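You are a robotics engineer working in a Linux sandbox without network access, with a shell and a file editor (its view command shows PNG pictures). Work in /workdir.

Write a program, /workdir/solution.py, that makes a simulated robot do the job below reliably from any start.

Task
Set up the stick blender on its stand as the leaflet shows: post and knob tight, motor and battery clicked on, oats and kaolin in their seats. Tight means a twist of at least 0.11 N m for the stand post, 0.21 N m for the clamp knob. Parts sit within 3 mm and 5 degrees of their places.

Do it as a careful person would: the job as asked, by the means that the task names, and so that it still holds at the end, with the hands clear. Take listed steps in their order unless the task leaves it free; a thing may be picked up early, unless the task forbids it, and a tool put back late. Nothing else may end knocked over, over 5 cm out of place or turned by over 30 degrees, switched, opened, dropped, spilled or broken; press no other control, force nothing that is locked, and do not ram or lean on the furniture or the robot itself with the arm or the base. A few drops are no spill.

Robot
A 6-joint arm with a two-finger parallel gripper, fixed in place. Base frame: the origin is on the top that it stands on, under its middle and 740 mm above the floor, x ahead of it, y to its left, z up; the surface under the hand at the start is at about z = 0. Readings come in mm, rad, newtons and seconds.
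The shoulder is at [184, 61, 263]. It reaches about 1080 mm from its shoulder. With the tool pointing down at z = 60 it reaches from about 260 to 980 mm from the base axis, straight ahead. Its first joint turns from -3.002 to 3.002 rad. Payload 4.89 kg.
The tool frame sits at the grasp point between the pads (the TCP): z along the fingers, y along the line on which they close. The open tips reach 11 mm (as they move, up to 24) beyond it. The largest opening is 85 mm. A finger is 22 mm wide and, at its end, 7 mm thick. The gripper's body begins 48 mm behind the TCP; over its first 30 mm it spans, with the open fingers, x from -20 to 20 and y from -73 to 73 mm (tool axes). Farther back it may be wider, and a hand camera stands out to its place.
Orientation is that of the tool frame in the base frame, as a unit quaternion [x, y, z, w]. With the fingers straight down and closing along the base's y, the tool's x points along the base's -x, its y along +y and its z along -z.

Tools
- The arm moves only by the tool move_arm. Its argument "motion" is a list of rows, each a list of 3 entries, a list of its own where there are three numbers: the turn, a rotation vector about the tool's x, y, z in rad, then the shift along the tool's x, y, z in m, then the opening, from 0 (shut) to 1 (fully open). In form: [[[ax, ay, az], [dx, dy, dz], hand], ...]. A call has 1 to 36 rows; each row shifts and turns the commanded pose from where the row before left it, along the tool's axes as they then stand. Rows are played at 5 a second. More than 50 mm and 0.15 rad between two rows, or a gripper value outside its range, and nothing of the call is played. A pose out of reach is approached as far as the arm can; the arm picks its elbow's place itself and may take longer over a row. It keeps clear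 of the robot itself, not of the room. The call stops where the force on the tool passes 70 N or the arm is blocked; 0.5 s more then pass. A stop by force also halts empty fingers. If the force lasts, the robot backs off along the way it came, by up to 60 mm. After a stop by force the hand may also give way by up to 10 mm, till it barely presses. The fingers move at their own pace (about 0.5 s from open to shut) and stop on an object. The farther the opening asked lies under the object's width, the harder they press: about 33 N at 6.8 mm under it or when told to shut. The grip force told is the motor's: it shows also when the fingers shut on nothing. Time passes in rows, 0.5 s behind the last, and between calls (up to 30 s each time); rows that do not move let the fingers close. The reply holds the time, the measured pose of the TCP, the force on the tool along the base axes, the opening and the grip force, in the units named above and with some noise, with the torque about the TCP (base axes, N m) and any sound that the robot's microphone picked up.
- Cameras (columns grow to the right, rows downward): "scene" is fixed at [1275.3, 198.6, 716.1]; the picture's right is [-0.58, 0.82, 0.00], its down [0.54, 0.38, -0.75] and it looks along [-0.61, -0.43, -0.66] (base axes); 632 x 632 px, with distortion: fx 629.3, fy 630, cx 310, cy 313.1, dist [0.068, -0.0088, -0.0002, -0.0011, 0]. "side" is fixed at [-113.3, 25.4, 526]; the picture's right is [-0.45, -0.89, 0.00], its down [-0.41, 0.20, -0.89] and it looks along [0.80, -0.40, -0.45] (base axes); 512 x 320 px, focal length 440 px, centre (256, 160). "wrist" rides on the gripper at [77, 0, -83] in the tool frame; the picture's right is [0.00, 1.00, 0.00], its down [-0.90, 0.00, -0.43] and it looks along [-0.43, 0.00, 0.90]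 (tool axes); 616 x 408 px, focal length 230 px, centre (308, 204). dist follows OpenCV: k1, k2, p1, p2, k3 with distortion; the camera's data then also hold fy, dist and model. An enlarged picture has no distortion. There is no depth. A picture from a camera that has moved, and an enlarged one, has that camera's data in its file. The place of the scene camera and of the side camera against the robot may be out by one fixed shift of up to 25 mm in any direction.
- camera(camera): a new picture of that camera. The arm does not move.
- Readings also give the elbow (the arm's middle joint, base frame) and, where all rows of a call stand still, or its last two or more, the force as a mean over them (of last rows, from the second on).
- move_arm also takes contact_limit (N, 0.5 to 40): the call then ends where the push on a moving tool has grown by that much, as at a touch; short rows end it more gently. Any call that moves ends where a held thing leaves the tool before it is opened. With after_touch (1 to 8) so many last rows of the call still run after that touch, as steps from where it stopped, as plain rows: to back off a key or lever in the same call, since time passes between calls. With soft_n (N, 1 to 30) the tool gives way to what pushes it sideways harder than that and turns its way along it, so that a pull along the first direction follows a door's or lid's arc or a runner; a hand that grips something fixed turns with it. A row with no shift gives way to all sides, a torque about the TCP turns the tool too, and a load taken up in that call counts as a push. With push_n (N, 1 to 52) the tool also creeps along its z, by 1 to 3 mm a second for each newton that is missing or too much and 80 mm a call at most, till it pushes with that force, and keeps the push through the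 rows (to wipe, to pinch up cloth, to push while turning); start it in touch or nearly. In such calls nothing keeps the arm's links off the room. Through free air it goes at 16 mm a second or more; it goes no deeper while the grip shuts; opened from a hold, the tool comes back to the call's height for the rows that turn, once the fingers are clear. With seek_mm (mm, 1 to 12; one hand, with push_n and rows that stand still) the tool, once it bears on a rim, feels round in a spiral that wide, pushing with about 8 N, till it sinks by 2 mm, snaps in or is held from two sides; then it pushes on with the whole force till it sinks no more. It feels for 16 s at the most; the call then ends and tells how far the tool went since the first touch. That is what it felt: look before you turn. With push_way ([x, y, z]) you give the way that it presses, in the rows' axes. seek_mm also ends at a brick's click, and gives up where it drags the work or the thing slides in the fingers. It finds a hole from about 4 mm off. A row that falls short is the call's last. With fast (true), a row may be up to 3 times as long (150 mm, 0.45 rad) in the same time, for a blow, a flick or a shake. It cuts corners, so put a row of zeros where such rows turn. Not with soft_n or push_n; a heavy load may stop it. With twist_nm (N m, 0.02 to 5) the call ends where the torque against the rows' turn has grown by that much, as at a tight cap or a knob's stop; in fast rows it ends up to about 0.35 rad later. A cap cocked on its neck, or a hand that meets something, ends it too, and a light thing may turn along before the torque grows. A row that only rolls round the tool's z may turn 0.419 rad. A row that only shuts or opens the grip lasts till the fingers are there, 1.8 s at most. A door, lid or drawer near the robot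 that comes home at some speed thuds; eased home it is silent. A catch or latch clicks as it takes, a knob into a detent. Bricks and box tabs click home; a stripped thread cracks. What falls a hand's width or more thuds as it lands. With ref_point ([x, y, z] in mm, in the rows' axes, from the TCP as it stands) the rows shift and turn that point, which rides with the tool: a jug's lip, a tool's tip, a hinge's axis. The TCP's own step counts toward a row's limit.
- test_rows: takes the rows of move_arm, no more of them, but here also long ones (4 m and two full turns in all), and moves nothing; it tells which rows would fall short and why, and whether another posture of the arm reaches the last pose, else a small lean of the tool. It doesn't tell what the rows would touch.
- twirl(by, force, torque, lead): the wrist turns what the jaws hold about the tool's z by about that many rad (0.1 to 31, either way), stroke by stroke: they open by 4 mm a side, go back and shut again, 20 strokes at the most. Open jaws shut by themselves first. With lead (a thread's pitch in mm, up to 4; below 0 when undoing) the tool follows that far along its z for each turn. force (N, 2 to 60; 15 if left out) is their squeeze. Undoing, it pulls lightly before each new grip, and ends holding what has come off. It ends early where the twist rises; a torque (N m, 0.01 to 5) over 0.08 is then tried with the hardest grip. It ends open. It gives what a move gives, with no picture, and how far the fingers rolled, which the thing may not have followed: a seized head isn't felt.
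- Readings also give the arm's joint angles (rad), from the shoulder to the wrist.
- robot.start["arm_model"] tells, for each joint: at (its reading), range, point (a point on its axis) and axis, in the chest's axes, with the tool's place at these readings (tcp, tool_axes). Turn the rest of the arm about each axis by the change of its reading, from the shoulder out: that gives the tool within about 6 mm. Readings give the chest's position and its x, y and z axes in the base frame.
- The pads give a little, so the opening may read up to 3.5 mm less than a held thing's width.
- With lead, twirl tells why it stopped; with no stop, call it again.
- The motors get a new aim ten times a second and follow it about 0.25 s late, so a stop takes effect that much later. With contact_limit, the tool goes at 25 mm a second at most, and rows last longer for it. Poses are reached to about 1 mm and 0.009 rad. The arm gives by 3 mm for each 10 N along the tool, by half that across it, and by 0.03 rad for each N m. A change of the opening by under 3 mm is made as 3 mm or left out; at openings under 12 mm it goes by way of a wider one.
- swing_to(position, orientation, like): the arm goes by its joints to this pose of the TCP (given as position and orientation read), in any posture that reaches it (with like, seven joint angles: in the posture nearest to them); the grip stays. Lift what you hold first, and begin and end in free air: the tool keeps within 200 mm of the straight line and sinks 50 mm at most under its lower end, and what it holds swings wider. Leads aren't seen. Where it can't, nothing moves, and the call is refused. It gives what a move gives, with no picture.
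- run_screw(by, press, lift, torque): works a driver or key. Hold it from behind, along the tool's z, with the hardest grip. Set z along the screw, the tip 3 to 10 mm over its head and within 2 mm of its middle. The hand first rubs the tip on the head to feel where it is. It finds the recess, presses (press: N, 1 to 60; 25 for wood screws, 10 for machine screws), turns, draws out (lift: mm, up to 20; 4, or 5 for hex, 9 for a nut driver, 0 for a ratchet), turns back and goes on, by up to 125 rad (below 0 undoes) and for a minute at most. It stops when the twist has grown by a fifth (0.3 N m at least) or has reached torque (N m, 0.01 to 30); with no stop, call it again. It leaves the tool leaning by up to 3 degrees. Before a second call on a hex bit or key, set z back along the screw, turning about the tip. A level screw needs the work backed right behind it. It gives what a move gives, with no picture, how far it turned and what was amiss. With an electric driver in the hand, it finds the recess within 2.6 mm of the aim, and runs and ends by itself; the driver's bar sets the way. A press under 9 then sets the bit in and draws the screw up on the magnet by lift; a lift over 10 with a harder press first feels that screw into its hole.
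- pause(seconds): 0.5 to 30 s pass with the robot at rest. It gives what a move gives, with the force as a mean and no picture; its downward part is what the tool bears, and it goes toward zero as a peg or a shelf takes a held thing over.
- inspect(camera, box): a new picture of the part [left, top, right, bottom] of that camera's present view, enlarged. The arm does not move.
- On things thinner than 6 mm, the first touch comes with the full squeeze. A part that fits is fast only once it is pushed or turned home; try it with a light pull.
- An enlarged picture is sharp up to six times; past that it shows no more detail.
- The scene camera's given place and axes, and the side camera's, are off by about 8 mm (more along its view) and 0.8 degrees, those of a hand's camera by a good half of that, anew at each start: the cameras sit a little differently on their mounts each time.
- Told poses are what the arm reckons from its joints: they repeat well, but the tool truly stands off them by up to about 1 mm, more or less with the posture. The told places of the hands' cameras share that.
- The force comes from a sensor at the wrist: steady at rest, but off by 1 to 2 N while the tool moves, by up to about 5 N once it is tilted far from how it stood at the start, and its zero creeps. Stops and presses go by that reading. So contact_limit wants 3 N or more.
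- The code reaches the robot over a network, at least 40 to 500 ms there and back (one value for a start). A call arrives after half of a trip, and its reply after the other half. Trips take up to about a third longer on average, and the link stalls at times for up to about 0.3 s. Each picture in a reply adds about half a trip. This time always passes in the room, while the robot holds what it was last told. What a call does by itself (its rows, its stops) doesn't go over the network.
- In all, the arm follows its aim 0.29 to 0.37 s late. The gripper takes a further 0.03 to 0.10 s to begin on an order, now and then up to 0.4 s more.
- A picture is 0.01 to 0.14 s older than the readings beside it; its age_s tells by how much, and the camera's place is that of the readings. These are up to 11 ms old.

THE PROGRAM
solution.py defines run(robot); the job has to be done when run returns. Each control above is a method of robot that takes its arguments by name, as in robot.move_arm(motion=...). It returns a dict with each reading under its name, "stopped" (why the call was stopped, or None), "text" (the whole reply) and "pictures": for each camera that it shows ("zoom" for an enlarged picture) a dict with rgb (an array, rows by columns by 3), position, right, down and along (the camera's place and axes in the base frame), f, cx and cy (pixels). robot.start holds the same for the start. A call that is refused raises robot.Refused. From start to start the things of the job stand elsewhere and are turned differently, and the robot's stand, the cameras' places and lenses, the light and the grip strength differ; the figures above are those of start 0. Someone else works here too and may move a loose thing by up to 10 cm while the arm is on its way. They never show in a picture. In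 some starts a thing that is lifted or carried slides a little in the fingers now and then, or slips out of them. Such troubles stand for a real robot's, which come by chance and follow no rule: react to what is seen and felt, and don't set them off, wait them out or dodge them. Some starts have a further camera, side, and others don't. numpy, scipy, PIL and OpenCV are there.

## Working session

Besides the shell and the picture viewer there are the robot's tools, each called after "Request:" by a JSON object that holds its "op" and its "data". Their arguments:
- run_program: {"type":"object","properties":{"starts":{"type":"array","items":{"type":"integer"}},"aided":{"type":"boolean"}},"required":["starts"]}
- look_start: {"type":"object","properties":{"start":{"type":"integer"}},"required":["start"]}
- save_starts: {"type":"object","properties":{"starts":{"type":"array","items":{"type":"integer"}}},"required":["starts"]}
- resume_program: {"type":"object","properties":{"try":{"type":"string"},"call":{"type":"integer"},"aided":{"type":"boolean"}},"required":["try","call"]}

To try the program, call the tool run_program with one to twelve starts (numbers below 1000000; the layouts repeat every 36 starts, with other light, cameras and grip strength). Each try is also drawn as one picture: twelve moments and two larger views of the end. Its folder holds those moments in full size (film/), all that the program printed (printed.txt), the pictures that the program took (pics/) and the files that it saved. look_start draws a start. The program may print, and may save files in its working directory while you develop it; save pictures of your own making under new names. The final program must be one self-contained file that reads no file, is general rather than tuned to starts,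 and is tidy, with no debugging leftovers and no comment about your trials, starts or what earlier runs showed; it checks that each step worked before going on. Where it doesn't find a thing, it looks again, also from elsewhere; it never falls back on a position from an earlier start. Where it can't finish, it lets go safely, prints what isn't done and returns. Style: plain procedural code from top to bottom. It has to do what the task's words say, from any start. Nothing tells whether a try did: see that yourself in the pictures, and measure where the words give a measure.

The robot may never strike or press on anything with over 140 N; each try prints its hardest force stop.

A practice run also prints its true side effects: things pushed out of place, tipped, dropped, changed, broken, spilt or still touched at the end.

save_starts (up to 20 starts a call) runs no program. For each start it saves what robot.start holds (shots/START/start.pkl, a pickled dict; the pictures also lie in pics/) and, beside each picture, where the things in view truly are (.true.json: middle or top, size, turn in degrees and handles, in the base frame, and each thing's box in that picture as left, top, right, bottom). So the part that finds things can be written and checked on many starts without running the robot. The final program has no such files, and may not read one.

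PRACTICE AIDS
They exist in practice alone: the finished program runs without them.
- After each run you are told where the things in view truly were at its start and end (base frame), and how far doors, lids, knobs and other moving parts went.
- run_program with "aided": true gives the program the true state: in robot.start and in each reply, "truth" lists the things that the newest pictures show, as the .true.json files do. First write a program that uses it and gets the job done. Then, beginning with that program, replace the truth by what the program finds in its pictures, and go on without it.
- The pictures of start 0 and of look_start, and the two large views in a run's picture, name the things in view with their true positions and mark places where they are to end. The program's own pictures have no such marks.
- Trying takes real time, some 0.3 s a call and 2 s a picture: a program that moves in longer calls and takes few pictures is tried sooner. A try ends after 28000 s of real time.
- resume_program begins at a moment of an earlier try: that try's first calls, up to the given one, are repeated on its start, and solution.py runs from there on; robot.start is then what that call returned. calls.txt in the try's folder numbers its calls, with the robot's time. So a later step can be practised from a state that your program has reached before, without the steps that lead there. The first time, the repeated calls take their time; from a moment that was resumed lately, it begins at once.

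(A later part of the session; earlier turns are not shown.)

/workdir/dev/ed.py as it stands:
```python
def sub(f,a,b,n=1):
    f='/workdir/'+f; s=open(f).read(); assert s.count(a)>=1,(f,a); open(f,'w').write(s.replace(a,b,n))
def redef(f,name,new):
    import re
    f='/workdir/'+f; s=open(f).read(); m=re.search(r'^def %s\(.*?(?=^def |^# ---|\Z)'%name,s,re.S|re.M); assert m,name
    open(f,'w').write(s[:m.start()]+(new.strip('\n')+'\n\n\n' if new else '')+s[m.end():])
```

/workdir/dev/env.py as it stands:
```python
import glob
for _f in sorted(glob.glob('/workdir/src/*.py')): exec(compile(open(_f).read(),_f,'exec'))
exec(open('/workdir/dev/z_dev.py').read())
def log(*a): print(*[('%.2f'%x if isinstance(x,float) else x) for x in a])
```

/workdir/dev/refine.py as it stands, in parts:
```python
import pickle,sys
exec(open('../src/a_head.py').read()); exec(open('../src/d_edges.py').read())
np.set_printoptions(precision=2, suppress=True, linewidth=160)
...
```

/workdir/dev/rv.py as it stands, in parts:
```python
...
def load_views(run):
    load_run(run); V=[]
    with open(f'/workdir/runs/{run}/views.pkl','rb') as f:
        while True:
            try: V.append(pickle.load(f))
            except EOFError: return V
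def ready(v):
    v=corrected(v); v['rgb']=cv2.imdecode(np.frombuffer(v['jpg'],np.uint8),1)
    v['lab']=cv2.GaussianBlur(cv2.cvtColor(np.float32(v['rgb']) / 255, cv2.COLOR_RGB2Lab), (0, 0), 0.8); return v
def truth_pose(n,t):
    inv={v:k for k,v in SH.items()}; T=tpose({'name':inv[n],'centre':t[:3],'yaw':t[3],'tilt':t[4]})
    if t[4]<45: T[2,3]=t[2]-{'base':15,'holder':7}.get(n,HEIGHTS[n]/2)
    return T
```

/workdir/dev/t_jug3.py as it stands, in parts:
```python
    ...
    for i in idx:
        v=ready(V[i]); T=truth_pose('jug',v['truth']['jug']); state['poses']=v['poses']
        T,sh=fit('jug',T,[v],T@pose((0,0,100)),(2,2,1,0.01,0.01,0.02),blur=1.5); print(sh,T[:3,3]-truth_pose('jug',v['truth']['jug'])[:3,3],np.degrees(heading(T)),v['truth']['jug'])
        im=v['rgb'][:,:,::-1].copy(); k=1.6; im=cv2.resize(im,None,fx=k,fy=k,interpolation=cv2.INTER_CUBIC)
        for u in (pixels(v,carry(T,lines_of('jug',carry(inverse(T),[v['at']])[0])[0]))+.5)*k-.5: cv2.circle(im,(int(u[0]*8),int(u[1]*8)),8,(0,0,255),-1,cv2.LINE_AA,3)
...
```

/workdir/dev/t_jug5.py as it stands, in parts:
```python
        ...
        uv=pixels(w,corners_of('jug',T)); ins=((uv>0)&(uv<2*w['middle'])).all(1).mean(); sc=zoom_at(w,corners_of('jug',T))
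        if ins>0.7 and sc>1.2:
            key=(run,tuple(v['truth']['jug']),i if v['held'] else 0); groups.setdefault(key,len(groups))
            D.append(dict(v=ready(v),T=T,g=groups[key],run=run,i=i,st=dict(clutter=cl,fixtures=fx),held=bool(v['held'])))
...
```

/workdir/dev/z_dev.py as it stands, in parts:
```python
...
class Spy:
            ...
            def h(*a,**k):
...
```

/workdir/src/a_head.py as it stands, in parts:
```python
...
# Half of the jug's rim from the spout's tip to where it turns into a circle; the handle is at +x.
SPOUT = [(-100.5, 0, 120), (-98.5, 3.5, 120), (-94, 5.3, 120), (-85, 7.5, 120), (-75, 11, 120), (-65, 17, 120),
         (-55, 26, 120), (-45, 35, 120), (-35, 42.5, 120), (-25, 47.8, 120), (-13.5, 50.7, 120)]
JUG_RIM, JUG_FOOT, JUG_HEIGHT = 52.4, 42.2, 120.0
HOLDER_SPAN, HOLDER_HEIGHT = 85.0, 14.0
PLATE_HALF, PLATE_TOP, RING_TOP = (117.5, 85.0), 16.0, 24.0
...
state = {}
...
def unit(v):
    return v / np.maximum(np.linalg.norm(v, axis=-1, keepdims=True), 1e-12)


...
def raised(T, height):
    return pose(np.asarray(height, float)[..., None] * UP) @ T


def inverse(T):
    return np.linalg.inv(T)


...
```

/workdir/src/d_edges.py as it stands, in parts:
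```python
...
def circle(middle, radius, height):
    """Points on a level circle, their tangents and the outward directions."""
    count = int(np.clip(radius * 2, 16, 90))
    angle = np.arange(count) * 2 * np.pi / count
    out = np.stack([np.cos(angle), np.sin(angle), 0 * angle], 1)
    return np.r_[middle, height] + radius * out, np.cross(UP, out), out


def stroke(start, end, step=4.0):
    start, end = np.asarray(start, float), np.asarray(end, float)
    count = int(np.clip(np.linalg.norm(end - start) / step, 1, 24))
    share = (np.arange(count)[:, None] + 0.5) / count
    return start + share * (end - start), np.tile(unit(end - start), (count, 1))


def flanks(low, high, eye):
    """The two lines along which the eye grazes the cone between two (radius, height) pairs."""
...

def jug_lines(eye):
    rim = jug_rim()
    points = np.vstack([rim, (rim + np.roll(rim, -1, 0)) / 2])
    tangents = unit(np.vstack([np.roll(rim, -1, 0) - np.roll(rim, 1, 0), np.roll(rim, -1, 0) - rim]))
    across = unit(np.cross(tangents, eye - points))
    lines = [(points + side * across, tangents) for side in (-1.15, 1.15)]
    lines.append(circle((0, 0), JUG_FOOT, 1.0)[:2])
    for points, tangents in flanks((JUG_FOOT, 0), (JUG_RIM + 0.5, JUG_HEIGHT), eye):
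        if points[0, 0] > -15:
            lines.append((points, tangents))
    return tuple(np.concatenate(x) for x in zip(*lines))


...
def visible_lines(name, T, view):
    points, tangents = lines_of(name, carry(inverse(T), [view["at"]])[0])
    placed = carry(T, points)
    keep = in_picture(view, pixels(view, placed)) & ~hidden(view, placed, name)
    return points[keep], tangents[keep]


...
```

View /workdir/pics/m.png

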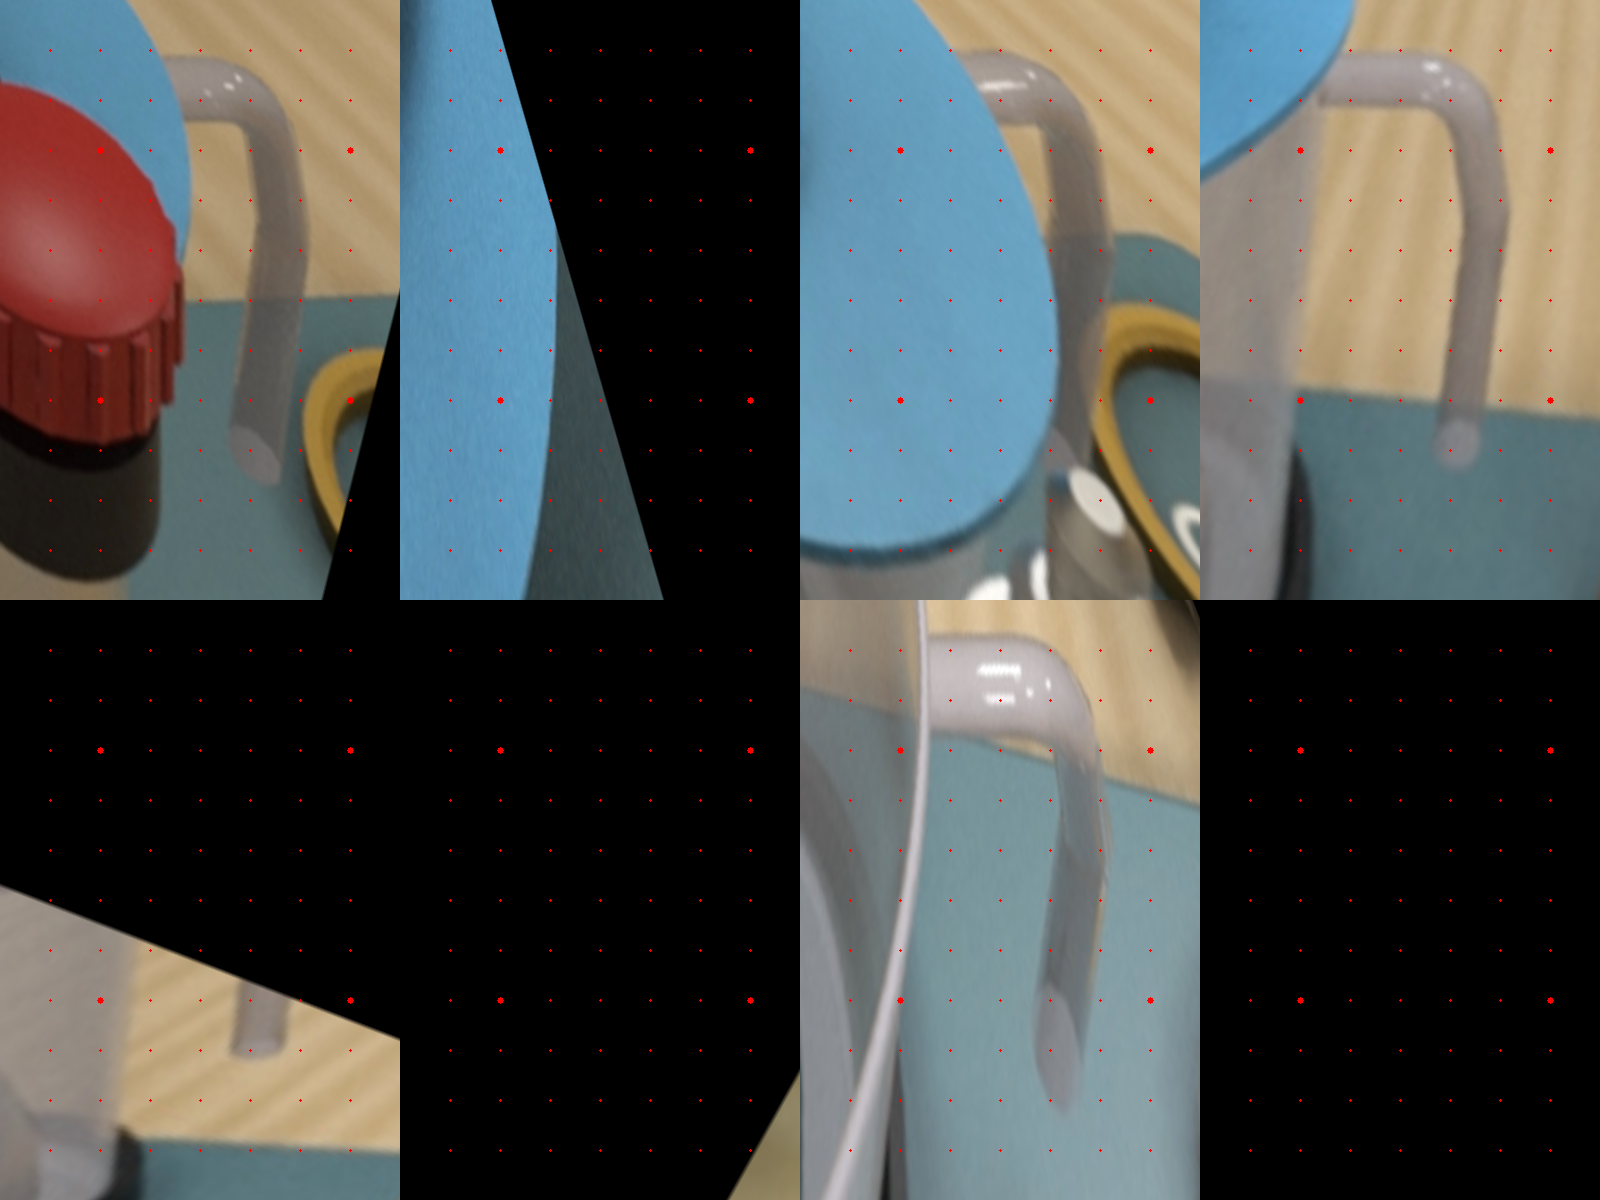

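```bash
cd /workdir; python3 - <<'E'
exec(open('dev/ed.py').read())
sub('dev/t_jug5.py',"        if ins>0.7 and sc>1.2:\n","        state['poses']=v['poses']\n        if ins>0.7 and sc>1.2 and len(visible_lines('jug',T,ready(v))[0])>120:\n")
E
time python3 dev/t_jug5.py
```

```text
51 20
3 2713.7868670210714
2 1340.9964583784604
1.5 824.8068282687198
1.2 527.9083870139145
0.9 376.61036914228447
0.8 324.71422821494264
[[-100.8, 0.0, 120.1], [-98.7, 3.7, 120.2], [-94.1, 5.7, 120.3], [-85.0, 7.7, 120.4], [-75.1, 11.2, 120.4], [-65.3, 17.3, 120.4], [-54.9, 25.9, 120.5], [-44.8, 34.8, 120.5], [-34.8, 42.2, 120.5], [-25.0, 47.8, 120.5], [-13.8, 51.8, 120.5], [-7.0, 53.2, 120.5], [0.0, 53.7, 120.5]] 53.702238566236645 (np.float64(0.9607269160227463), np.float64(41.67017069756851), np.float64(3.0167648106633784), np.float64(41.77787212231214), np.float64(54.12600492124558), np.float64(4.618557448945788), array([[ 56.  , 113.62],
       [ 75.  , 113.62],
       [ 82.34, 108.99],
       [ 84.34, 100.  ],
       [ 86.07,  84.  ],
       [ 80.67,  43.  ]]))
[[-0.22  0.71  0.34  0.05 -0.02  0.  ]
 [ 0.57  0.63  0.07 -0.43  0.2  -0.  ]
 [-0.1   0.43  0.16 -1.01  0.47 -0.04]
 [-0.33  0.18 -0.01  0.   -0.01  0.28]
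 [-0.66 -0.04  0.22  0.91 -0.56  0.13]
 [ 0.58 -0.35  0.19  0.16 -0.26 -0.08]
 [-0.08  0.09  0.2  -0.15 -0.79 -0.53]
 [ 1.06  0.22  0.15 -0.02 -0.01 -0.06]
 [-0.2  -0.41 -0.04 -0.   -0.01 -0.24]
 [ 0.54 -0.33 -0.22 -0.74  0.12 -0.32]
 [ 0.05  0.01 -0.12 -0.21  0.46 -0.09]
 [ 0.62  0.12 -0.32  0.    0.01 -0.44]
 [ 0.76 -1.34 -0.13  0.02 -0.02 -0.11]
 [ 0.41  0.17  0.01  0.   -0.02  0.45]
 [-0.25 -0.52 -0.39 -0.02  0.01 -0.01]
 [ 0.59  0.14  0.14  0.01  0.02 -0.22]
 [ 0.28 -0.    0.09 -0.66 -0.2   0.24]
 [ 0.93  0.22 -0.08 -0.28 -0.23  0.3 ]
 [ 0.88  0.29  0.65 -0.24 -0.24  0.21]
 [ 0.85 -0.23 -0.06 -0.01  0.02 -0.04]]
real	4m20.510s
user	4m29.187s
sys	0m1.772s
```

View /workdir/pics/m.png

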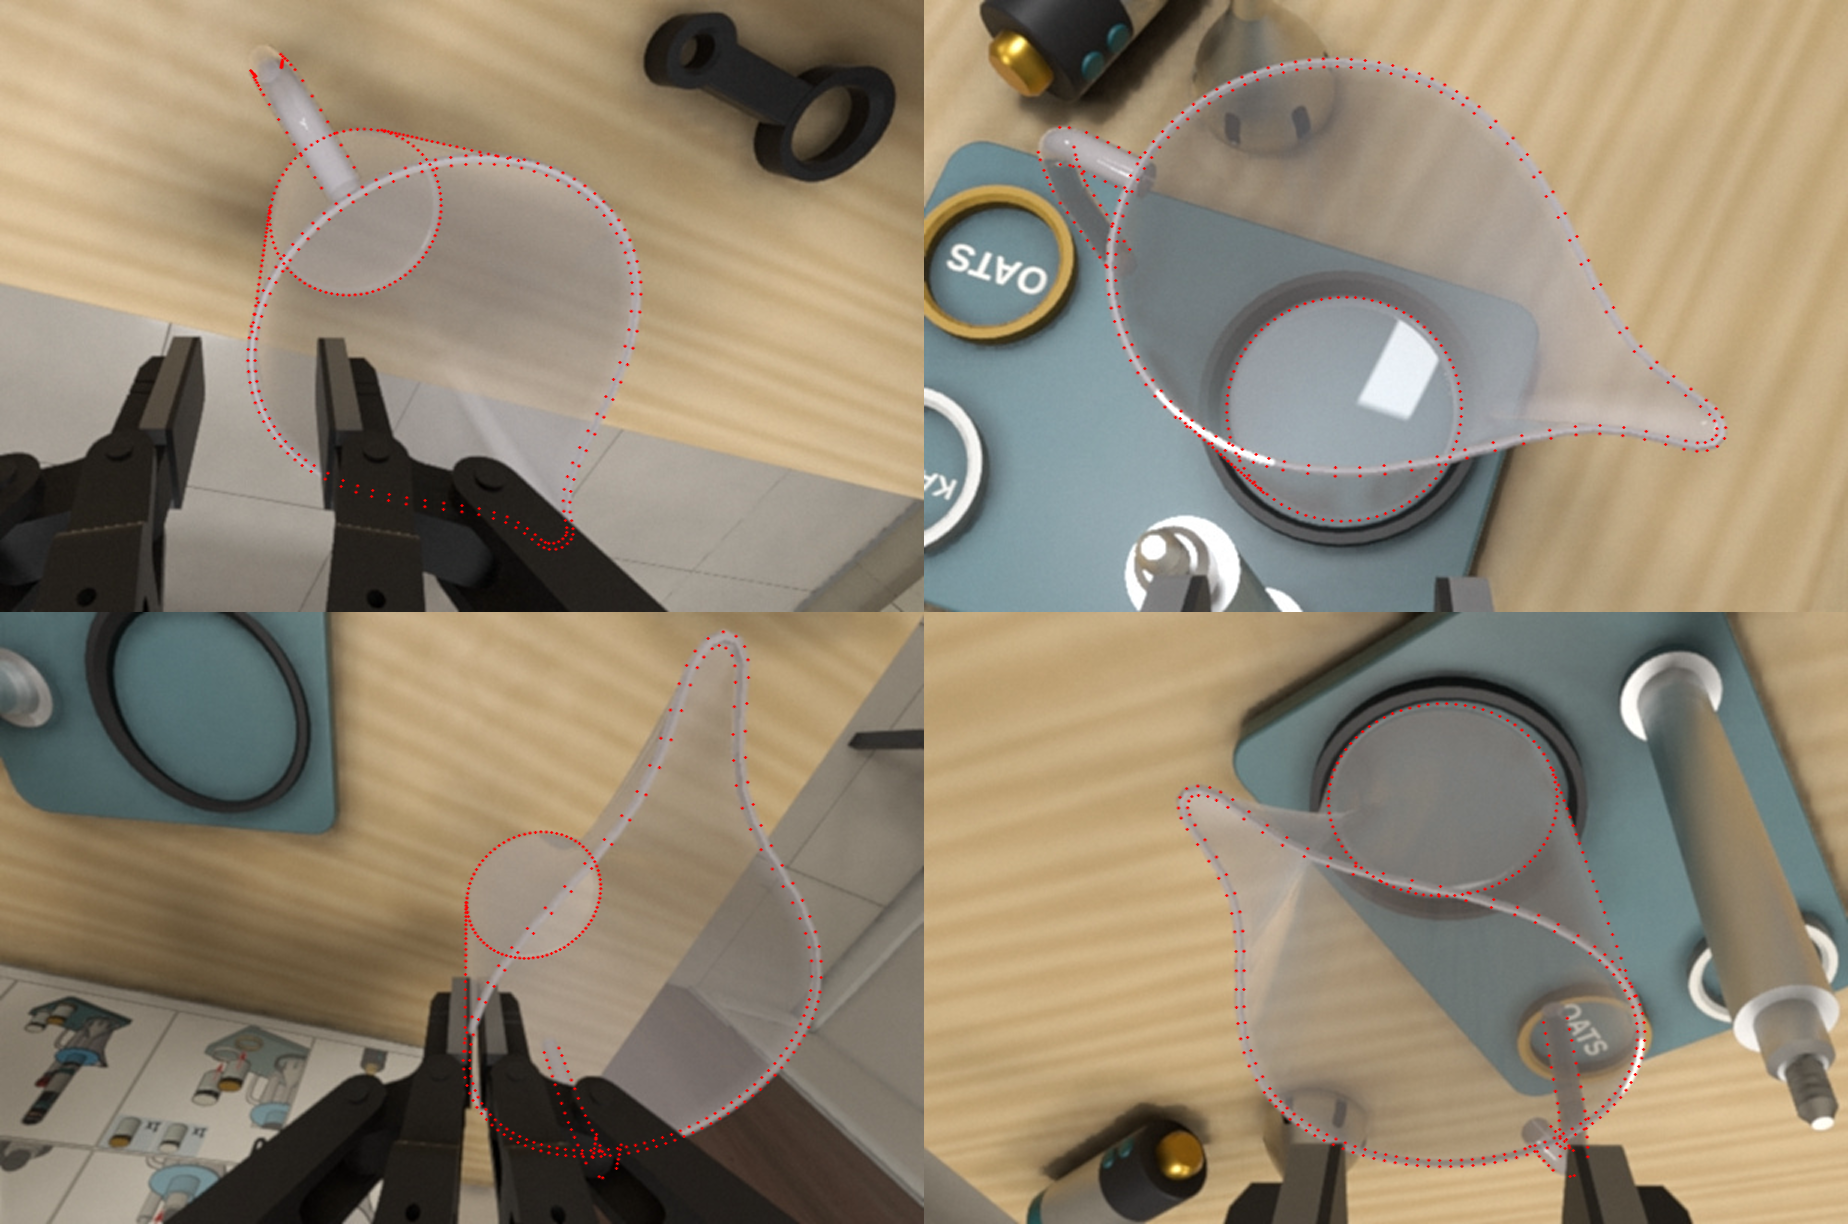

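```bash
cd /workdir; python3 - <<'E'
exec(open('dev/ed.py').read())
import re
f='/workdir/src/a_head.py'; s=open(f).read()
a=s.index('SPOUT = ['); b=s.index('HOLDER_SPAN, HOLDER_HEIGHT')
s=s[:a]+'''SPOUT = [(-100.8, 0), (-98.7, 3.7), (-94.1, 5.7), (-85, 7.7), (-75.1, 11.2), (-65.3, 17.3), (-54.9, 25.9), (-44.8, 34.8),
         (-34.8, 42.2), (-25, 47.8), (-13.8, 51.8)]
HANDLE = [(56, 0, 113.6), (75, 0, 113.6), (82.3, 0, 109), (84.3, 0, 100), (86.1, 0, 84), (80.7, 0, 43)]
JUG_RIM, JUG_FOOT, JUG_HEIGHT = 53.7, 41.7, 120.4
'''+s[b:]
open(f,'w').write(s)
redef('src/d_edges.py','jug_rim','')
redef('src/d_edges.py','jug_lines','''
def tube_lines(points, tangents, radius, eye):
    across = radius * unit(np.cross(tangents, eye - points))
    return [(points - across, tangents), (points + across, tangents)]


def jug_lines(eye):
    angle = np.radians(np.arange(97.5, -1, -7.5))
    half = np.vstack([SPOUT, JUG_RIM * np.c_[np.cos(angle), np.sin(angle)]])
    rim = np.vstack([half, half[-2:0:-1] * (1, -1)])
    rim = np.c_[rim, np.full(len(rim), JUG_HEIGHT)]
    before, after, further = (np.roll(rim, k, 0) for k in (1, -1, -2))
    lines = tube_lines(np.vstack([rim, (9 * (rim + after) - before - further) / 16]),
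                       unit(np.vstack([after - before, after - rim])), 1.0, eye)
    for start, end in zip(HANDLE, HANDLE[1:]):
        lines += tube_lines(*stroke(start, end, 3.0), 4.6, eye)
    lines.append(circle((0, 0), JUG_FOOT, 3.0)[:2])
    lines += [line for line in flanks((JUG_FOOT, 0), (JUG_RIM + 0.4, JUG_HEIGHT), eye) if line[0][0, 0] > -15]
    return tuple(np.concatenate(x) for x in zip(*lines))
''')
E
cat > dev/t_jug6.py <<'E'
exec(open('/workdir/dev/rv.py').read())
import sys
for run in sys.argv[1:]:
    V=load_views(run)
    for a,b in zip(V,V[1:]):
        if b['held'] and b['held'][0]=='jug' and not a['held']:
            T0=truth_pose('jug',a['truth']['jug']); T1=truth_pose('jug',b['truth']['jug']); tool=b['tool']
            g=inverse(raised(T0,40))@tool; h=inverse(T1)@tool
            ya=lambda g:np.degrees(np.arctan2(g[1,1]*np.sign(g[:2,1]@g[:2,3]),g[0,1]*np.sign(g[:2,1]@g[:2,3])))
            print(run,'at %.1f normal %.1f -> at %.1f r %.1f normal %.1f'%(np.degrees(np.arctan2(g[1,3],g[0,3])),ya(g),np.degrees(np.arctan2(h[1,3],h[0,3])),np.hypot(*h[:2,3]),ya(h)),'tool z',g[:3,2],a['truth']['jug'][3],b['truth']['jug'][3:])
E
python3 dev/t_jug6.py 017_start{1,5,6,15}; for r in 016_start{0,1,2,3} 013_start0; do echo $r; grep -E "plan jug|TRUTH jug|in_hand jug" runs/$r/log.txt | sed -E 's/ +/ /g' | cut -c1-170 | head -8; done; grep -h "set_opening<grasp" runs/01[67]*/log.txt | grep -oE " w [0-9.]+ " | sort | uniq -c | sort -k3 -n | head -8
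```

```text
017_start1 at -62.2 normal -65.3 -> at -59.9 r 49.0 normal -56.3 tool z [ 0.43  0.27 -0.86] -83.0 [-92.   2.]
017_start1 at 58.2 normal 57.5 -> at 57.9 r 49.1 normal 57.5 tool z [-0.04 -0.07 -1.  ] -39.0 [-39.   1.]
017_start5 at -94.6 normal -94.8 -> at -93.4 r 49.9 normal -94.8 tool z [ 0.    0.08 -1.  ] -66.0 [-66.   1.]
017_start15 at -62.7 normal -64.4 -> at -62.6 r 49.0 normal -63.4 tool z [-0.03  0.07 -1.  ] 137.0 [136.   2.]
016_start0
 311.0 plan jug pick [ 896.28 -339.69 114.02] [ 0.08 -0.04 -1. ] place [ 733.14 -359.77 130.02] [ 0.05 0.07 -1. ] 0.10
 322.4 TRUTH jug [ 942. -369. 60. 103. 0.] -> [ 894. -349. 60. 102. 0.]
 337.4 plan jug pick [ 895.53 -341.65 114.02] [ 0.08 -0.04 -1. ] place [ 733.14 -359.77 130.02] [ 0.05 0.07 -1. ] 0.11
 355.4 plan jug pick [ 849.24 -320.39 114.02] [ 0.07 -0.04 -1. ] place [ 733.14 -359.77 130.02] [ 0.05 0.07 -1. ] 0.12
 379.1 fit in_hand jug share 0.42 at [ 891.64 -343.73 41.58] moved [-2.45 1.77 0.71] turn [0.44 1.04 0.99]
 379.1 fit in_hand jug share 0.52 at [ 891.06 -343.94 40.68] moved [-3.03 1.56 -0.19] turn [-0.41 1.25 1.06]
 389.1 fit in_hand jug share 0.55 at [ 763.87 -318.29 41.74] moved [-0.37 -0.31 0.59] turn [ 0.03 -0.03 -0.02]
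 389.1 fit in_hand jug share 0.55 at [ 763.76 -318.24 41.73] moved [-0.47 -0.27 0.59] turn [ 0.05 0.02 -0.73]
016_start1
 344.2 plan jug None 0.04
 344.2 plan jug pick [ 984.37 -413.96 114.02] [ 0.33 -0.38 -0.86] place [775.48 -31.69 114.02] [ 0.5 0.03 -0.86] 0.11
 358.9 TRUTH jug [1025. -381. 60. -83. 0.] -> [1023. -384. 60. -85. 0.]
 360.3 TRUTH jug [1023. -384. 60. -85. 0.] -> [1027. -388. 61. -92. 1.]
 364.2 fit in_hand jug share 0.22 at [1028.52 -389.96 37.98] moved [ 1.26 -1.08 -0.67] turn [-0.05 -0.04 -0.97]
 364.2 fit in_hand jug share 0.52 at [1027.33 -394.93 40.81] moved [ 0.07 -6.05 2.16] turn [ 0.27 0.97 -6.95]
 370.5 fit in_hand jug share 0.55 at [779.88 20.29 40.85] moved [ 0.06 -0. -0.2 ] turn [0.15 0.08 0.03]
 370.5 fit in_hand jug share 0.61 at [780.05 20.24 40.63] moved [ 0.23 -0.05 -0.43] turn [ 0.69 0.02 -0.67]
016_start2
 377.4 plan jug pick [ 831.24 -283.92 114.02] [ 0.02 -0.08 -1. ] place [ 638.85 -266.34 130.02] [ 0.03 -0.08 -1. ] 0.15
 396.9 fit in_hand jug share 0.52 at [ 844.4 -333.34 40.24] moved [ 1.1 3.38 -0.2 ] turn [ 1.81 -0.36 0.73]
 396.9 fit in_hand jug share 0.57 at [ 843.82 -332.69 41.47] moved [0.52 4.03 1.03] turn [ 0.97 -0.78 4.05]
 402.6 fit in_hand jug share 0.55 at [ 658.31 -314.45 41.08] moved [-0.01 0.34 -0.22] turn [0.18 0.02 0.21]
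 402.6 fit in_hand jug share 0.55 at [ 658.32 -314.39 41.14] moved [-0. 0.39 -0.16] turn [ 0.2 -0. 1.92]
 438.2 fit in_hand jug share 0.56 at [ 660.09 -311.16 37.45] moved [2.61 0.88 0.19] turn [ 0.56 -1.48 -0.04]
 438.2 fit in_hand jug share 0.56 at [ 660.08 -311.13 37.5 ] moved [2.6 0.91 0.24] turn [ 0.56 -1.51 1.68]
 441.6 fit in_hand jug share 0.55 at [ 658.51 -313.96 40.96] moved [-0.12 0.26 -0.02] turn [0.08 0.07 0.19]
016_start3
 307.3 plan jug pick [ 898.94 -337.12 114.02] [ 0.08 -0.04 -1. ] place [ 742.97 -281.2 130.02] [ 0.03 -0.08 -1. ] 0.10
 324.1 TRUTH jug [ 950. -357. 60. -142. 0.] -> [ 949. -356. 60. -142. 0.]
 328.0 fit in_hand jug share 0.47 at [ 942.27 -358.15 39.97] moved [-2.84 2.83 0.42] turn [ 1.3 1.16 -1.06]
 328.0 fit in_hand jug share 0.54 at [ 942.35 -358.19 39.44] moved [-2.77 2.79 -0.11] turn [1.22 0.58 3.36]
 334.6 fit in_hand jug share 0.54 at [ 759.97 -331.37 40.77] moved [ 0.05 0.34 -0.11] turn [ 0.14 -0.04 0.23]
 334.6 fit in_hand jug share 0.55 at [ 760.01 -331.29 40.97] moved [0.08 0.42 0.09] turn [ 0.14 -0.07 1.58]
 688.1 TRUTH jug [ 766. -333. 76. 171. 0.] -> [ 767. -333. 76. 170. 0.]
013_start0
 232.3 plan jug pick [ 894.75 -341.06 114.02] [ 0.08 -0.04 -1. ] place [ 733.12 -359.82 130.02] [ 0.05 0.07 -1. ] 0.10
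 251.7 fit in_hand jug share 0.50 at [ 938.13 -364.83 39.22] moved [-3.05 0.95 -0.61] turn [-0.1 1.7 -0.37] cpu 0.38
 259.0 fit in_hand jug share 0.49 at [ 763.18 -318.5 40.93] moved [-0.49 -0.42 0.29] turn [-0.06 0.08 0.08] cpu 0.43
      1  w 0.00 
      1  w 3.00 
      1  w 3.10 
      1  w 4.40 
      1  w 4.50 
      1  w 4.70 
      1  w 4.80 
      2  w 5.20 
```

```bash
cd /workdir; cat dev/e10.py; sed -E 's/ +/ /g' runs/020_start5/log.txt | cut -c1-200 | head -50; grep -E "screw_on" runs/017_start{1,5,6,15}/log.txt | grep -v "move<" | sed -E 's/ +/ /g' | cut -c1-330 | head -30
```

```text
def tr():
    T=state['truth']; return ' '.join('%s %s'%(k[:2],' '.join('%d'%x for x in T[k])) for k in('post','knob','holder','jug','shaft') if k in T)
def run(robot):
    robot=Spy(robot)
    state.update(robot=robot,poses={},fixtures=[],leaflets=[],clutter=[],held=None,unknown=False,seat=np.zeros(6),told_shift=np.zeros(3),opening=85.,done=[])
    take_in(robot.start); state['aim']=state['tool']
    if robot.start['time_s']<1:
        T=pose((750,-250,300))@facing(-.4,0,.5); travel(T,3)
        def step(d,n,tag):
            out=[]
            for k in range(n):
                move(state['aim']@d,rest=2); e=inverse(state['aim'])@state['tool']; out.append('%s%s'%(e[:3,3].round(1),(turn_of(e)*1000).round()))
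            log(tag,' '.join(out).replace('. ',' ').replace('  ',' '))
        step(pose((0,0,0)),3,'0'); step(pose((.3,0,0)),8,'x.3'); step(pose((0,.3,0)),8,'y.3'); step(pose(turn=(.002,0,0)),8,'rx2'); step(pose((0,0,3)),6,'z3'); step(pose((0,0,1)),6,'z1'); step(pose((0,0,-10)),4,'z-10');step(pose((5,0,0)),4,'x5'); step(pose(turn=(0,.03,0)),4,'ry30')
        return
    robot.camera(camera='wrist'); log(tr())
    def show(tag):
        r=state['reply']; mt=[l for l in r['text'].split('\n') if 'heard' in l or 'rolled' in l]
        log(tag,'q6 %.3f'%r['joint angles'][-1],'w',r['grip_width'],'Tz',r['torque'][2],'Fz',r['force'][2],(r['stopped'] or '')[:60],mt,tr())
    r=take_in(robot.twirl(by=10.0,force=12,torque=.06,lead=1.25)); state['aim']=state['tool']; state['opening']=r['grip_width']; show('twirl')
    set_opening(40); set_opening(20,rest=2); show('grip')
    move(state['aim']@spin(-.25),rest=2); show('back')
    for k in range(22):
        move(state['aim']@spin(.02 if k else .2),rest=2); show('fw')
        if abs(state['reply']['torque'][2])>.27: break
    take_in(robot.pause(seconds=5)); show('pause')
    set_opening(46,rest=2); show('open')
 887.3 po 687 -256 104 -77 0 kn 687 -256 190 -138 0 ho 734 -245 171 104 0 ju 773 -242 76 104 0 sh 770 -236 110 141 0
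 918.0 twirl q6 1.450 w 48.30 Tz -0.02 Fz -0.80 the twist at the wrist rose to the torque asked for ['fingers rolled: 4.747'] po 687 -256 104 -77 0 kn 687 -256 189 -101 0 ho 733 -245 171 104 0 ju 773 
 921.8 grip q6 1.450 w 32.70 Tz 0.01 Fz 0.10 [] po 687 -256 104 -77 0 kn 687 -256 189 -101 0 ho 733 -245 171 104 0 ju 773 -242 76 104 0 sh 770 -236 110 141 0
 923.9 back q6 1.203 w 32.70 Tz -0.03 Fz -0.10 [] po 687 -256 104 -77 0 kn 687 -256 189 -87 0 ho 733 -245 171 104 0 ju 773 -242 76 104 0 sh 770 -236 110 141 0
 926.0 fw q6 1.400 w 32.70 Tz 0.07 Fz -0.40 [] po 687 -256 104 -77 0 kn 687 -256 189 -98 0 ho 733 -245 171 104 0 ju 773 -242 76 104 0 sh 770 -236 110 141 0
 928.0 fw q6 1.421 w 32.70 Tz 0.06 Fz -0.20 [] po 687 -256 104 -77 0 kn 687 -256 189 -100 0 ho 734 -245 171 104 0 ju 773 -242 76 104 0 sh 770 -236 110 141 0
 930.0 fw q6 1.436 w 32.70 Tz 0.07 Fz -0.20 [] po 687 -256 104 -77 0 kn 687 -256 189 -100 0 ho 734 -245 171 104 0 ju 773 -242 76 104 0 sh 770 -236 110 141 0
 931.8 fw q6 1.457 w 32.70 Tz 0.06 Fz -0.70 [] po 687 -256 104 -77 0 kn 687 -256 189 -102 0 ho 734 -245 171 104 0 ju 773 -242 76 104 0 sh 770 -236 110 141 0
 933.7 fw q6 1.482 w 32.70 Tz 0.09 Fz -0.30 [] po 687 -256 104 -77 0 kn 687 -256 189 -103 0 ho 734 -245 171 103 0 ju 773 -242 76 104 0 sh 770 -236 110 141 0
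 935.5 fw q6 1.497 w 32.70 Tz 0.11 Fz -0.80 [] po 687 -256 104 -77 0 kn 687 -256 189 -104 0 ho 734 -245 171 103 0 ju 773 -242 76 104 0 sh 770 -236 110 141 0
 937.3 fw q6 1.518 w 32.70 Tz 0.10 Fz -0.20 [] po 687 -256 104 -77 0 kn 687 -256 189 -105 0 ho 734 -245 171 103 0 ju 773 -242 76 104 0 sh 770 -236 110 141 0
 939.2 fw q6 1.543 w 32.70 Tz 0.11 Fz -0.10 [] po 687 -256 104 -77 0 kn 687 -256 189 -106 0 ho 734 -245 171 103 0 ju 773 -242 76 104 0 sh 770 -236 110 141 0
 941.1 fw q6 1.557 w 32.70 Tz 0.12 Fz -0.30 [] po 687 -256 104 -77 0 kn 687 -256 189 -107 0 ho 734 -245 171 103 0 ju 773 -242 76 104 0 sh 770 -236 110 141 0
 942.9 fw q6 1.581 w 32.70 Tz 0.12 Fz -0.10 [] po 687 -256 104 -77 0 kn 687 -256 189 -109 0 ho 734 -245 171 103 0 ju 773 -242 76 104 0 sh 770 -236 110 141 0
 944.7 fw q6 1.595 w 32.70 Tz 0.13 Fz 0.10 [] po 687 -256 104 -77 0 kn 687 -256 189 -109 0 ho 734 -245 171 103 0 ju 773 -242 76 104 0 sh 770 -236 110 141 0
 946.6 fw q6 1.620 w 32.70 Tz 0.13 Fz -0.30 [] po 687 -256 104 -77 0 kn 687 -256 189 -111 0 ho 734 -245 171 103 0 ju 773 -242 76 104 0 sh 770 -236 110 141 0
 948.7 fw q6 1.634 w 32.70 Tz 0.18 Fz -0.80 [] po 687 -256 104 -77 0 kn 687 -256 189 -111 0 ho 734 -245 171 103 0 ju 773 -242 76 104 0 sh 770 -236 110 141 0
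 950.6 fw q6 1.660 w 32.70 Tz 0.18 Fz -0.40 [] po 687 -256 104 -77 0 kn 687 -256 189 -113 0 ho 734 -245 171 103 0 ju 773 -242 76 104 0 sh 770 -236 110 141 0
 952.4 fw q6 1.674 w 32.70 Tz 0.22 Fz -0.10 [] po 687 -256 104 -77 0 kn 687 -256 189 -114 0 ho 734 -245 171 103 0 ju 773 -242 76 104 0 sh 770 -236 110 141 0
 954.3 fw q6 1.696 w 32.70 Tz 0.18 Fz -0.10 [] po 687 -256 104 -77 0 kn 687 -256 189 -115 0 ho 734 -245 171 103 0 ju 773 -242 76 104 0 sh 770 -236 110 141 0
 956.0 fw q6 1.719 w 32.70 Tz 0.22 Fz -0.10 [] po 687 -256 104 -77 0 kn 687 -256 189 -116 0 ho 734 -245 171 103 0 ju 773 -242 76 104 0 sh 770 -236 110 141 0
 957.8 fw q6 1.733 w 32.70 Tz 0.21 Fz -0.20 [] po 687 -256 104 -77 0 kn 687 -256 189 -117 0 ho 734 -245 171 103 0 ju 773 -242 76 104 0 sh 770 -236 110 141 0
 959.8 fw q6 1.752 w 32.70 Tz 0.24 Fz -0.30 [] po 687 -256 104 -77 0 kn 687 -256 189 -118 0 ho 734 -245 171 103 0 ju 773 -242 76 104 0 sh 770 -236 110 141 0
 961.6 fw q6 1.773 w 32.70 Tz 0.24 Fz 0.00 [] po 687 -256 104 -77 0 kn 687 -256 189 -119 0 ho 734 -245 171 103 0 ju 773 -242 76 104 0 sh 770 -236 110 141 0
 963.4 fw q6 1.794 w 32.70 Tz 0.27 Fz 0.00 [] po 687 -256 104 -77 0 kn 687 -256 189 -120 0 ho 734 -245 171 103 0 ju 773 -242 76 104 0 sh 770 -236 110 141 0
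 965.3 fw q6 1.812 w 32.70 Tz 0.29 Fz -0.40 [] po 687 -256 104 -77 0 kn 687 -256 189 -121 0 ho 734 -245 171 103 0 ju 773 -242 76 104 0 sh 770 -236 110 141 0
 971.4 pause q6 1.819 w 32.70 Tz 0.09 Fz -0.60 [] po 687 -256 104 -77 0 kn 687 -256 189 -122 0 ho 734 -245 171 103 0 ju 773 -242 76 104 0 sh 770 -236 110 141 0
 973.4 open q6 1.819 w 46.40 Tz 0.01 Fz -0.70 [] po 687 -256 104 -77 0 kn 687 -256 189 -121 0 ho 734 -245 171 103 0 ju 773 -242 76 104 0 sh 770 -236 110 141 0
runs/017_start1/log.txt: 221.3 set_opening<screw_on [ 751.2 -310.5 156.5] F [-0.39, -0.1, -0.25] T [0.03, -0.02, -0.01] w 34.00 
runs/017_start1/log.txt: 285.8 screw_on<put_on [ 750.5 -310.8 152.5] F [-0.55, -0.42, 0.58] T [0.07, -0.11, 0.01] w 33.10 fingers rolled: 16.005 | strokes: 7
runs/017_start1/log.txt: 332.1 screw_on<put_on [ 750.7 -311.5 151.8] F [-0.21, -0.09, 0.39] T [-0.01, -0.03, 0.0] w 33.10 the twist at the wrist rose to the torque asked for fingers rolled: 3.857 | strokes: 6
runs/017_start1/log.txt: 724.2 set_opening<screw_on [ 750.2 -311.5 212.4] F [-0.32, -0.06, 1.08] T [0.01, -0.04, 0.01] w 45.60 
runs/017_start1/log.txt: 792.8 screw_on<put_on [ 750.7 -310.9 209.6] F [0.07, -0.15, 0.42] T [0.03, 0.02, 0.0] w 48.80 fingers rolled: 16.005 | strokes: 7
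runs/017_start1/log.txt: 859.3 screw_on<put_on [ 750.6 -311. 206.6] F [-0.24, 0.16, 0.73] T [-0.04, -0.07, -0.01] w 48.80 fingers rolled: 16.005 | strokes: 7
runs/017_start1/log.txt: 899.1 screw_on<put_on [ 750.8 -310.9 205.5] F [-0.45, -0.03, 0.52] T [0.0, -0.07, -0.01] w 49.20 the twist at the wrist rose to the torque asked for fingers rolled: 5.986 | strokes: 5
runs/017_start5/log.txt: 262.8 set_opening<screw_on [ 687.5 -256.8 156.1] F [-0.06, -0.34, -0.61] T [0.06, 0.02, 0.03] w 33.80 
runs/017_start5/log.txt: 325.7 screw_on<put_on [ 687.6 -257.1 152.1] F [0.47, -0.34, -0.42] T [0.02, 0.11, 0.01] w 33.10 fingers rolled: 16.005 | strokes: 7
runs/017_start5/log.txt: 364.3 screw_on<put_on [ 687.3 -256.4 151.7] F [0.02, 0.28, -0.25] T [-0.05, 0.06, 0.02] w 33.10 the twist at the wrist rose to the torque asked for fingers rolled: 3.595 | strokes: 5
runs/017_start5/log.txt: 747.5 set_opening<screw_on [ 687.2 -256.3 209. ] F [-0.2, 0.41, 0.06] T [-0.05, -0.03, 0.02] w 45.20 
runs/017_start5/log.txt: 816.6 screw_on<put_on [ 687.2 -256.3 209.3] F [-0.24, -0.01, -0.47] T [-0.03, -0.03, 0.02] w 48.30 fingers rolled: 16.005 | strokes: 7
runs/017_start5/log.txt: 885.5 screw_on<put_on [ 686.9 -256.2 206. ] F [0.37, 0.07, -0.69] T [-0.03, 0.1, 0.01] w 48.30 fingers rolled: 16.005 | strokes: 7
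runs/017_start5/log.txt: 926.5 screw_on<put_on [ 687.2 -256.6 205.3] F [0.33, 0.16, -0.46] T [-0.04, 0.06, -0.01] w 48.30 the twist at the wrist rose to the torque asked for fingers rolled: 5.864 | strokes: 5
runs/017_start6/log.txt: 271.4 set_opening<screw_on [ 729.7 -364.9 156.4] F [-0.54, 0.36, -1.11] T [-0.07, -0.03, 0.0] w 34.10 
runs/017_start6/log.txt: 332.6 screw_on<put_on [ 729.3 -364. 152.7] F [-0.23, 0.57, -0.29] T [-0.09, -0.02, 0.0] w 34.50 fingers rolled: 16.005 | strokes: 7
runs/017_start6/log.txt: 361.6 screw_on<put_on [ 729.6 -363.9 152.4] F [0.01, 0.2, -0.4] T [-0.03, 0.01, 0.01] w 34.10 it turns too hard, or the strokes slip, at about 0.34 N m fingers rolled: 3.648 | strokes: 4
runs/017_start6/log.txt: 422.6 screw_on<put_on [ 729.1 -363.8 152.4] F [0.0, 0.32, 0.05] T [-0.04, 0.0, -0.01] w 33.10 fingers rolled: 13.963 | strokes: 5
runs/017_start6/log.txt: 460.8 screw_on<put_on [ 728.5 -363.8 153.6] F [-0.2, 0.43, -0.04] T [-0.07, -0.01, 0.0] w 34.10 it turns too hard, or the strokes slip, at about 0.34 N m fingers rolled: 3.176 | strokes: 4
runs/017_start6/log.txt: 489.0 screw_on<put_on [ 729. -363.9 153.4] F [0.07, 0.22, -0.3] T [-0.07, 0.01, 0.01] w 33.10 it turns too hard, or the strokes slip, at about 0.32 N m fingers rolled: 2.653 | strokes: 4
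runs/017_start6/log.txt: 518.9 screw_on<put_on [ 728.8 -363.9 153.8] F [0.43, 0.41, -0.89] T [-0.09, 0.0, -0.01] w 34.10 it turns too hard, or the strokes slip, at about 0.33 N m fingers rolled: 2.827 | strokes: 4
runs/017_start6/log.txt: 547.1 screw_on<put_on [ 727.5 -363.3 154.2] F [-0.16, -0.23, -0.17] T [-0.02, -0.02, -0.01] w 34.10 it turns too hard, or the strokes slip, at about 0.32 N m fingers rolled: 2.653 | strokes: 4
runs/017_start6/log.txt: 579.4 screw_on<put_on [ 728.1 -364.2 154.8] F [-0.09, 0.2, -0.53] T [-0.06, 0.0, 0.0] w 34.50 it turns too hard, or the strokes slip, at about 0.32 N m fingers rolled: 3.264 | strokes: 4
runs/017_start15/log.txt: 216.2 set_opening<screw_on [ 321. -637.3 155.5] F [0.52, 1.23, -0.1] T [-0.15, 0.05, 0.0] w 34.10 
runs/017_start15/log.txt: 276.6 screw_on<put_on [ 320.7 -636.4 153.7] F [0.11, 0.5, -0.04] T [-0.06, -0.01, -0.01] w 32.80 fingers rolled: 16.005 | strokes: 7
runs/017_start15/log.txt: 312.1 screw_on<put_on [ 320.5 -636.2 152.2] F [0.43, 0.76, 0.03] T [-0.1, 0.02, -0.01] w 32.80 the twist at the wrist rose to the torque asked for fingers rolled: 2.915 | strokes: 5
runs/017_start15/log.txt: 614.6 set_opening<screw_on [ 319.6 -637. 211.5] F [0.54, 0.69, 0.51] T [-0.11, -0.04, -0.01] w 45.20 
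runs/017_start15/log.txt: 679.0 screw_on<put_on [ 320.9 -636.2 208.9] F [-0.75, 0.51, 0.48] T [-0.03, -0.17, -0.02] w 48.40 fingers rolled: 16.005 | strokes: 7
runs/017_start15/log.txt: 744.9 screw_on<put_on [ 320.5 -637.1 206.4] F [-0.43, 1.15, 0.28] T [-0.18, -0.1, -0.01] w 48.40 fingers rolled: 16.005 | strokes: 7
runs/017_start15/log.txt: 781.8 screw_on<put_on [ 320.6 -636.6 205.9] F [-0.12, 0.9, 0.28] T [-0.13, -0.07, -0.03] w 48.40 the twist at the wrist rose to the torque asked for fingers rolled: 5.725 | strokes: 5
```

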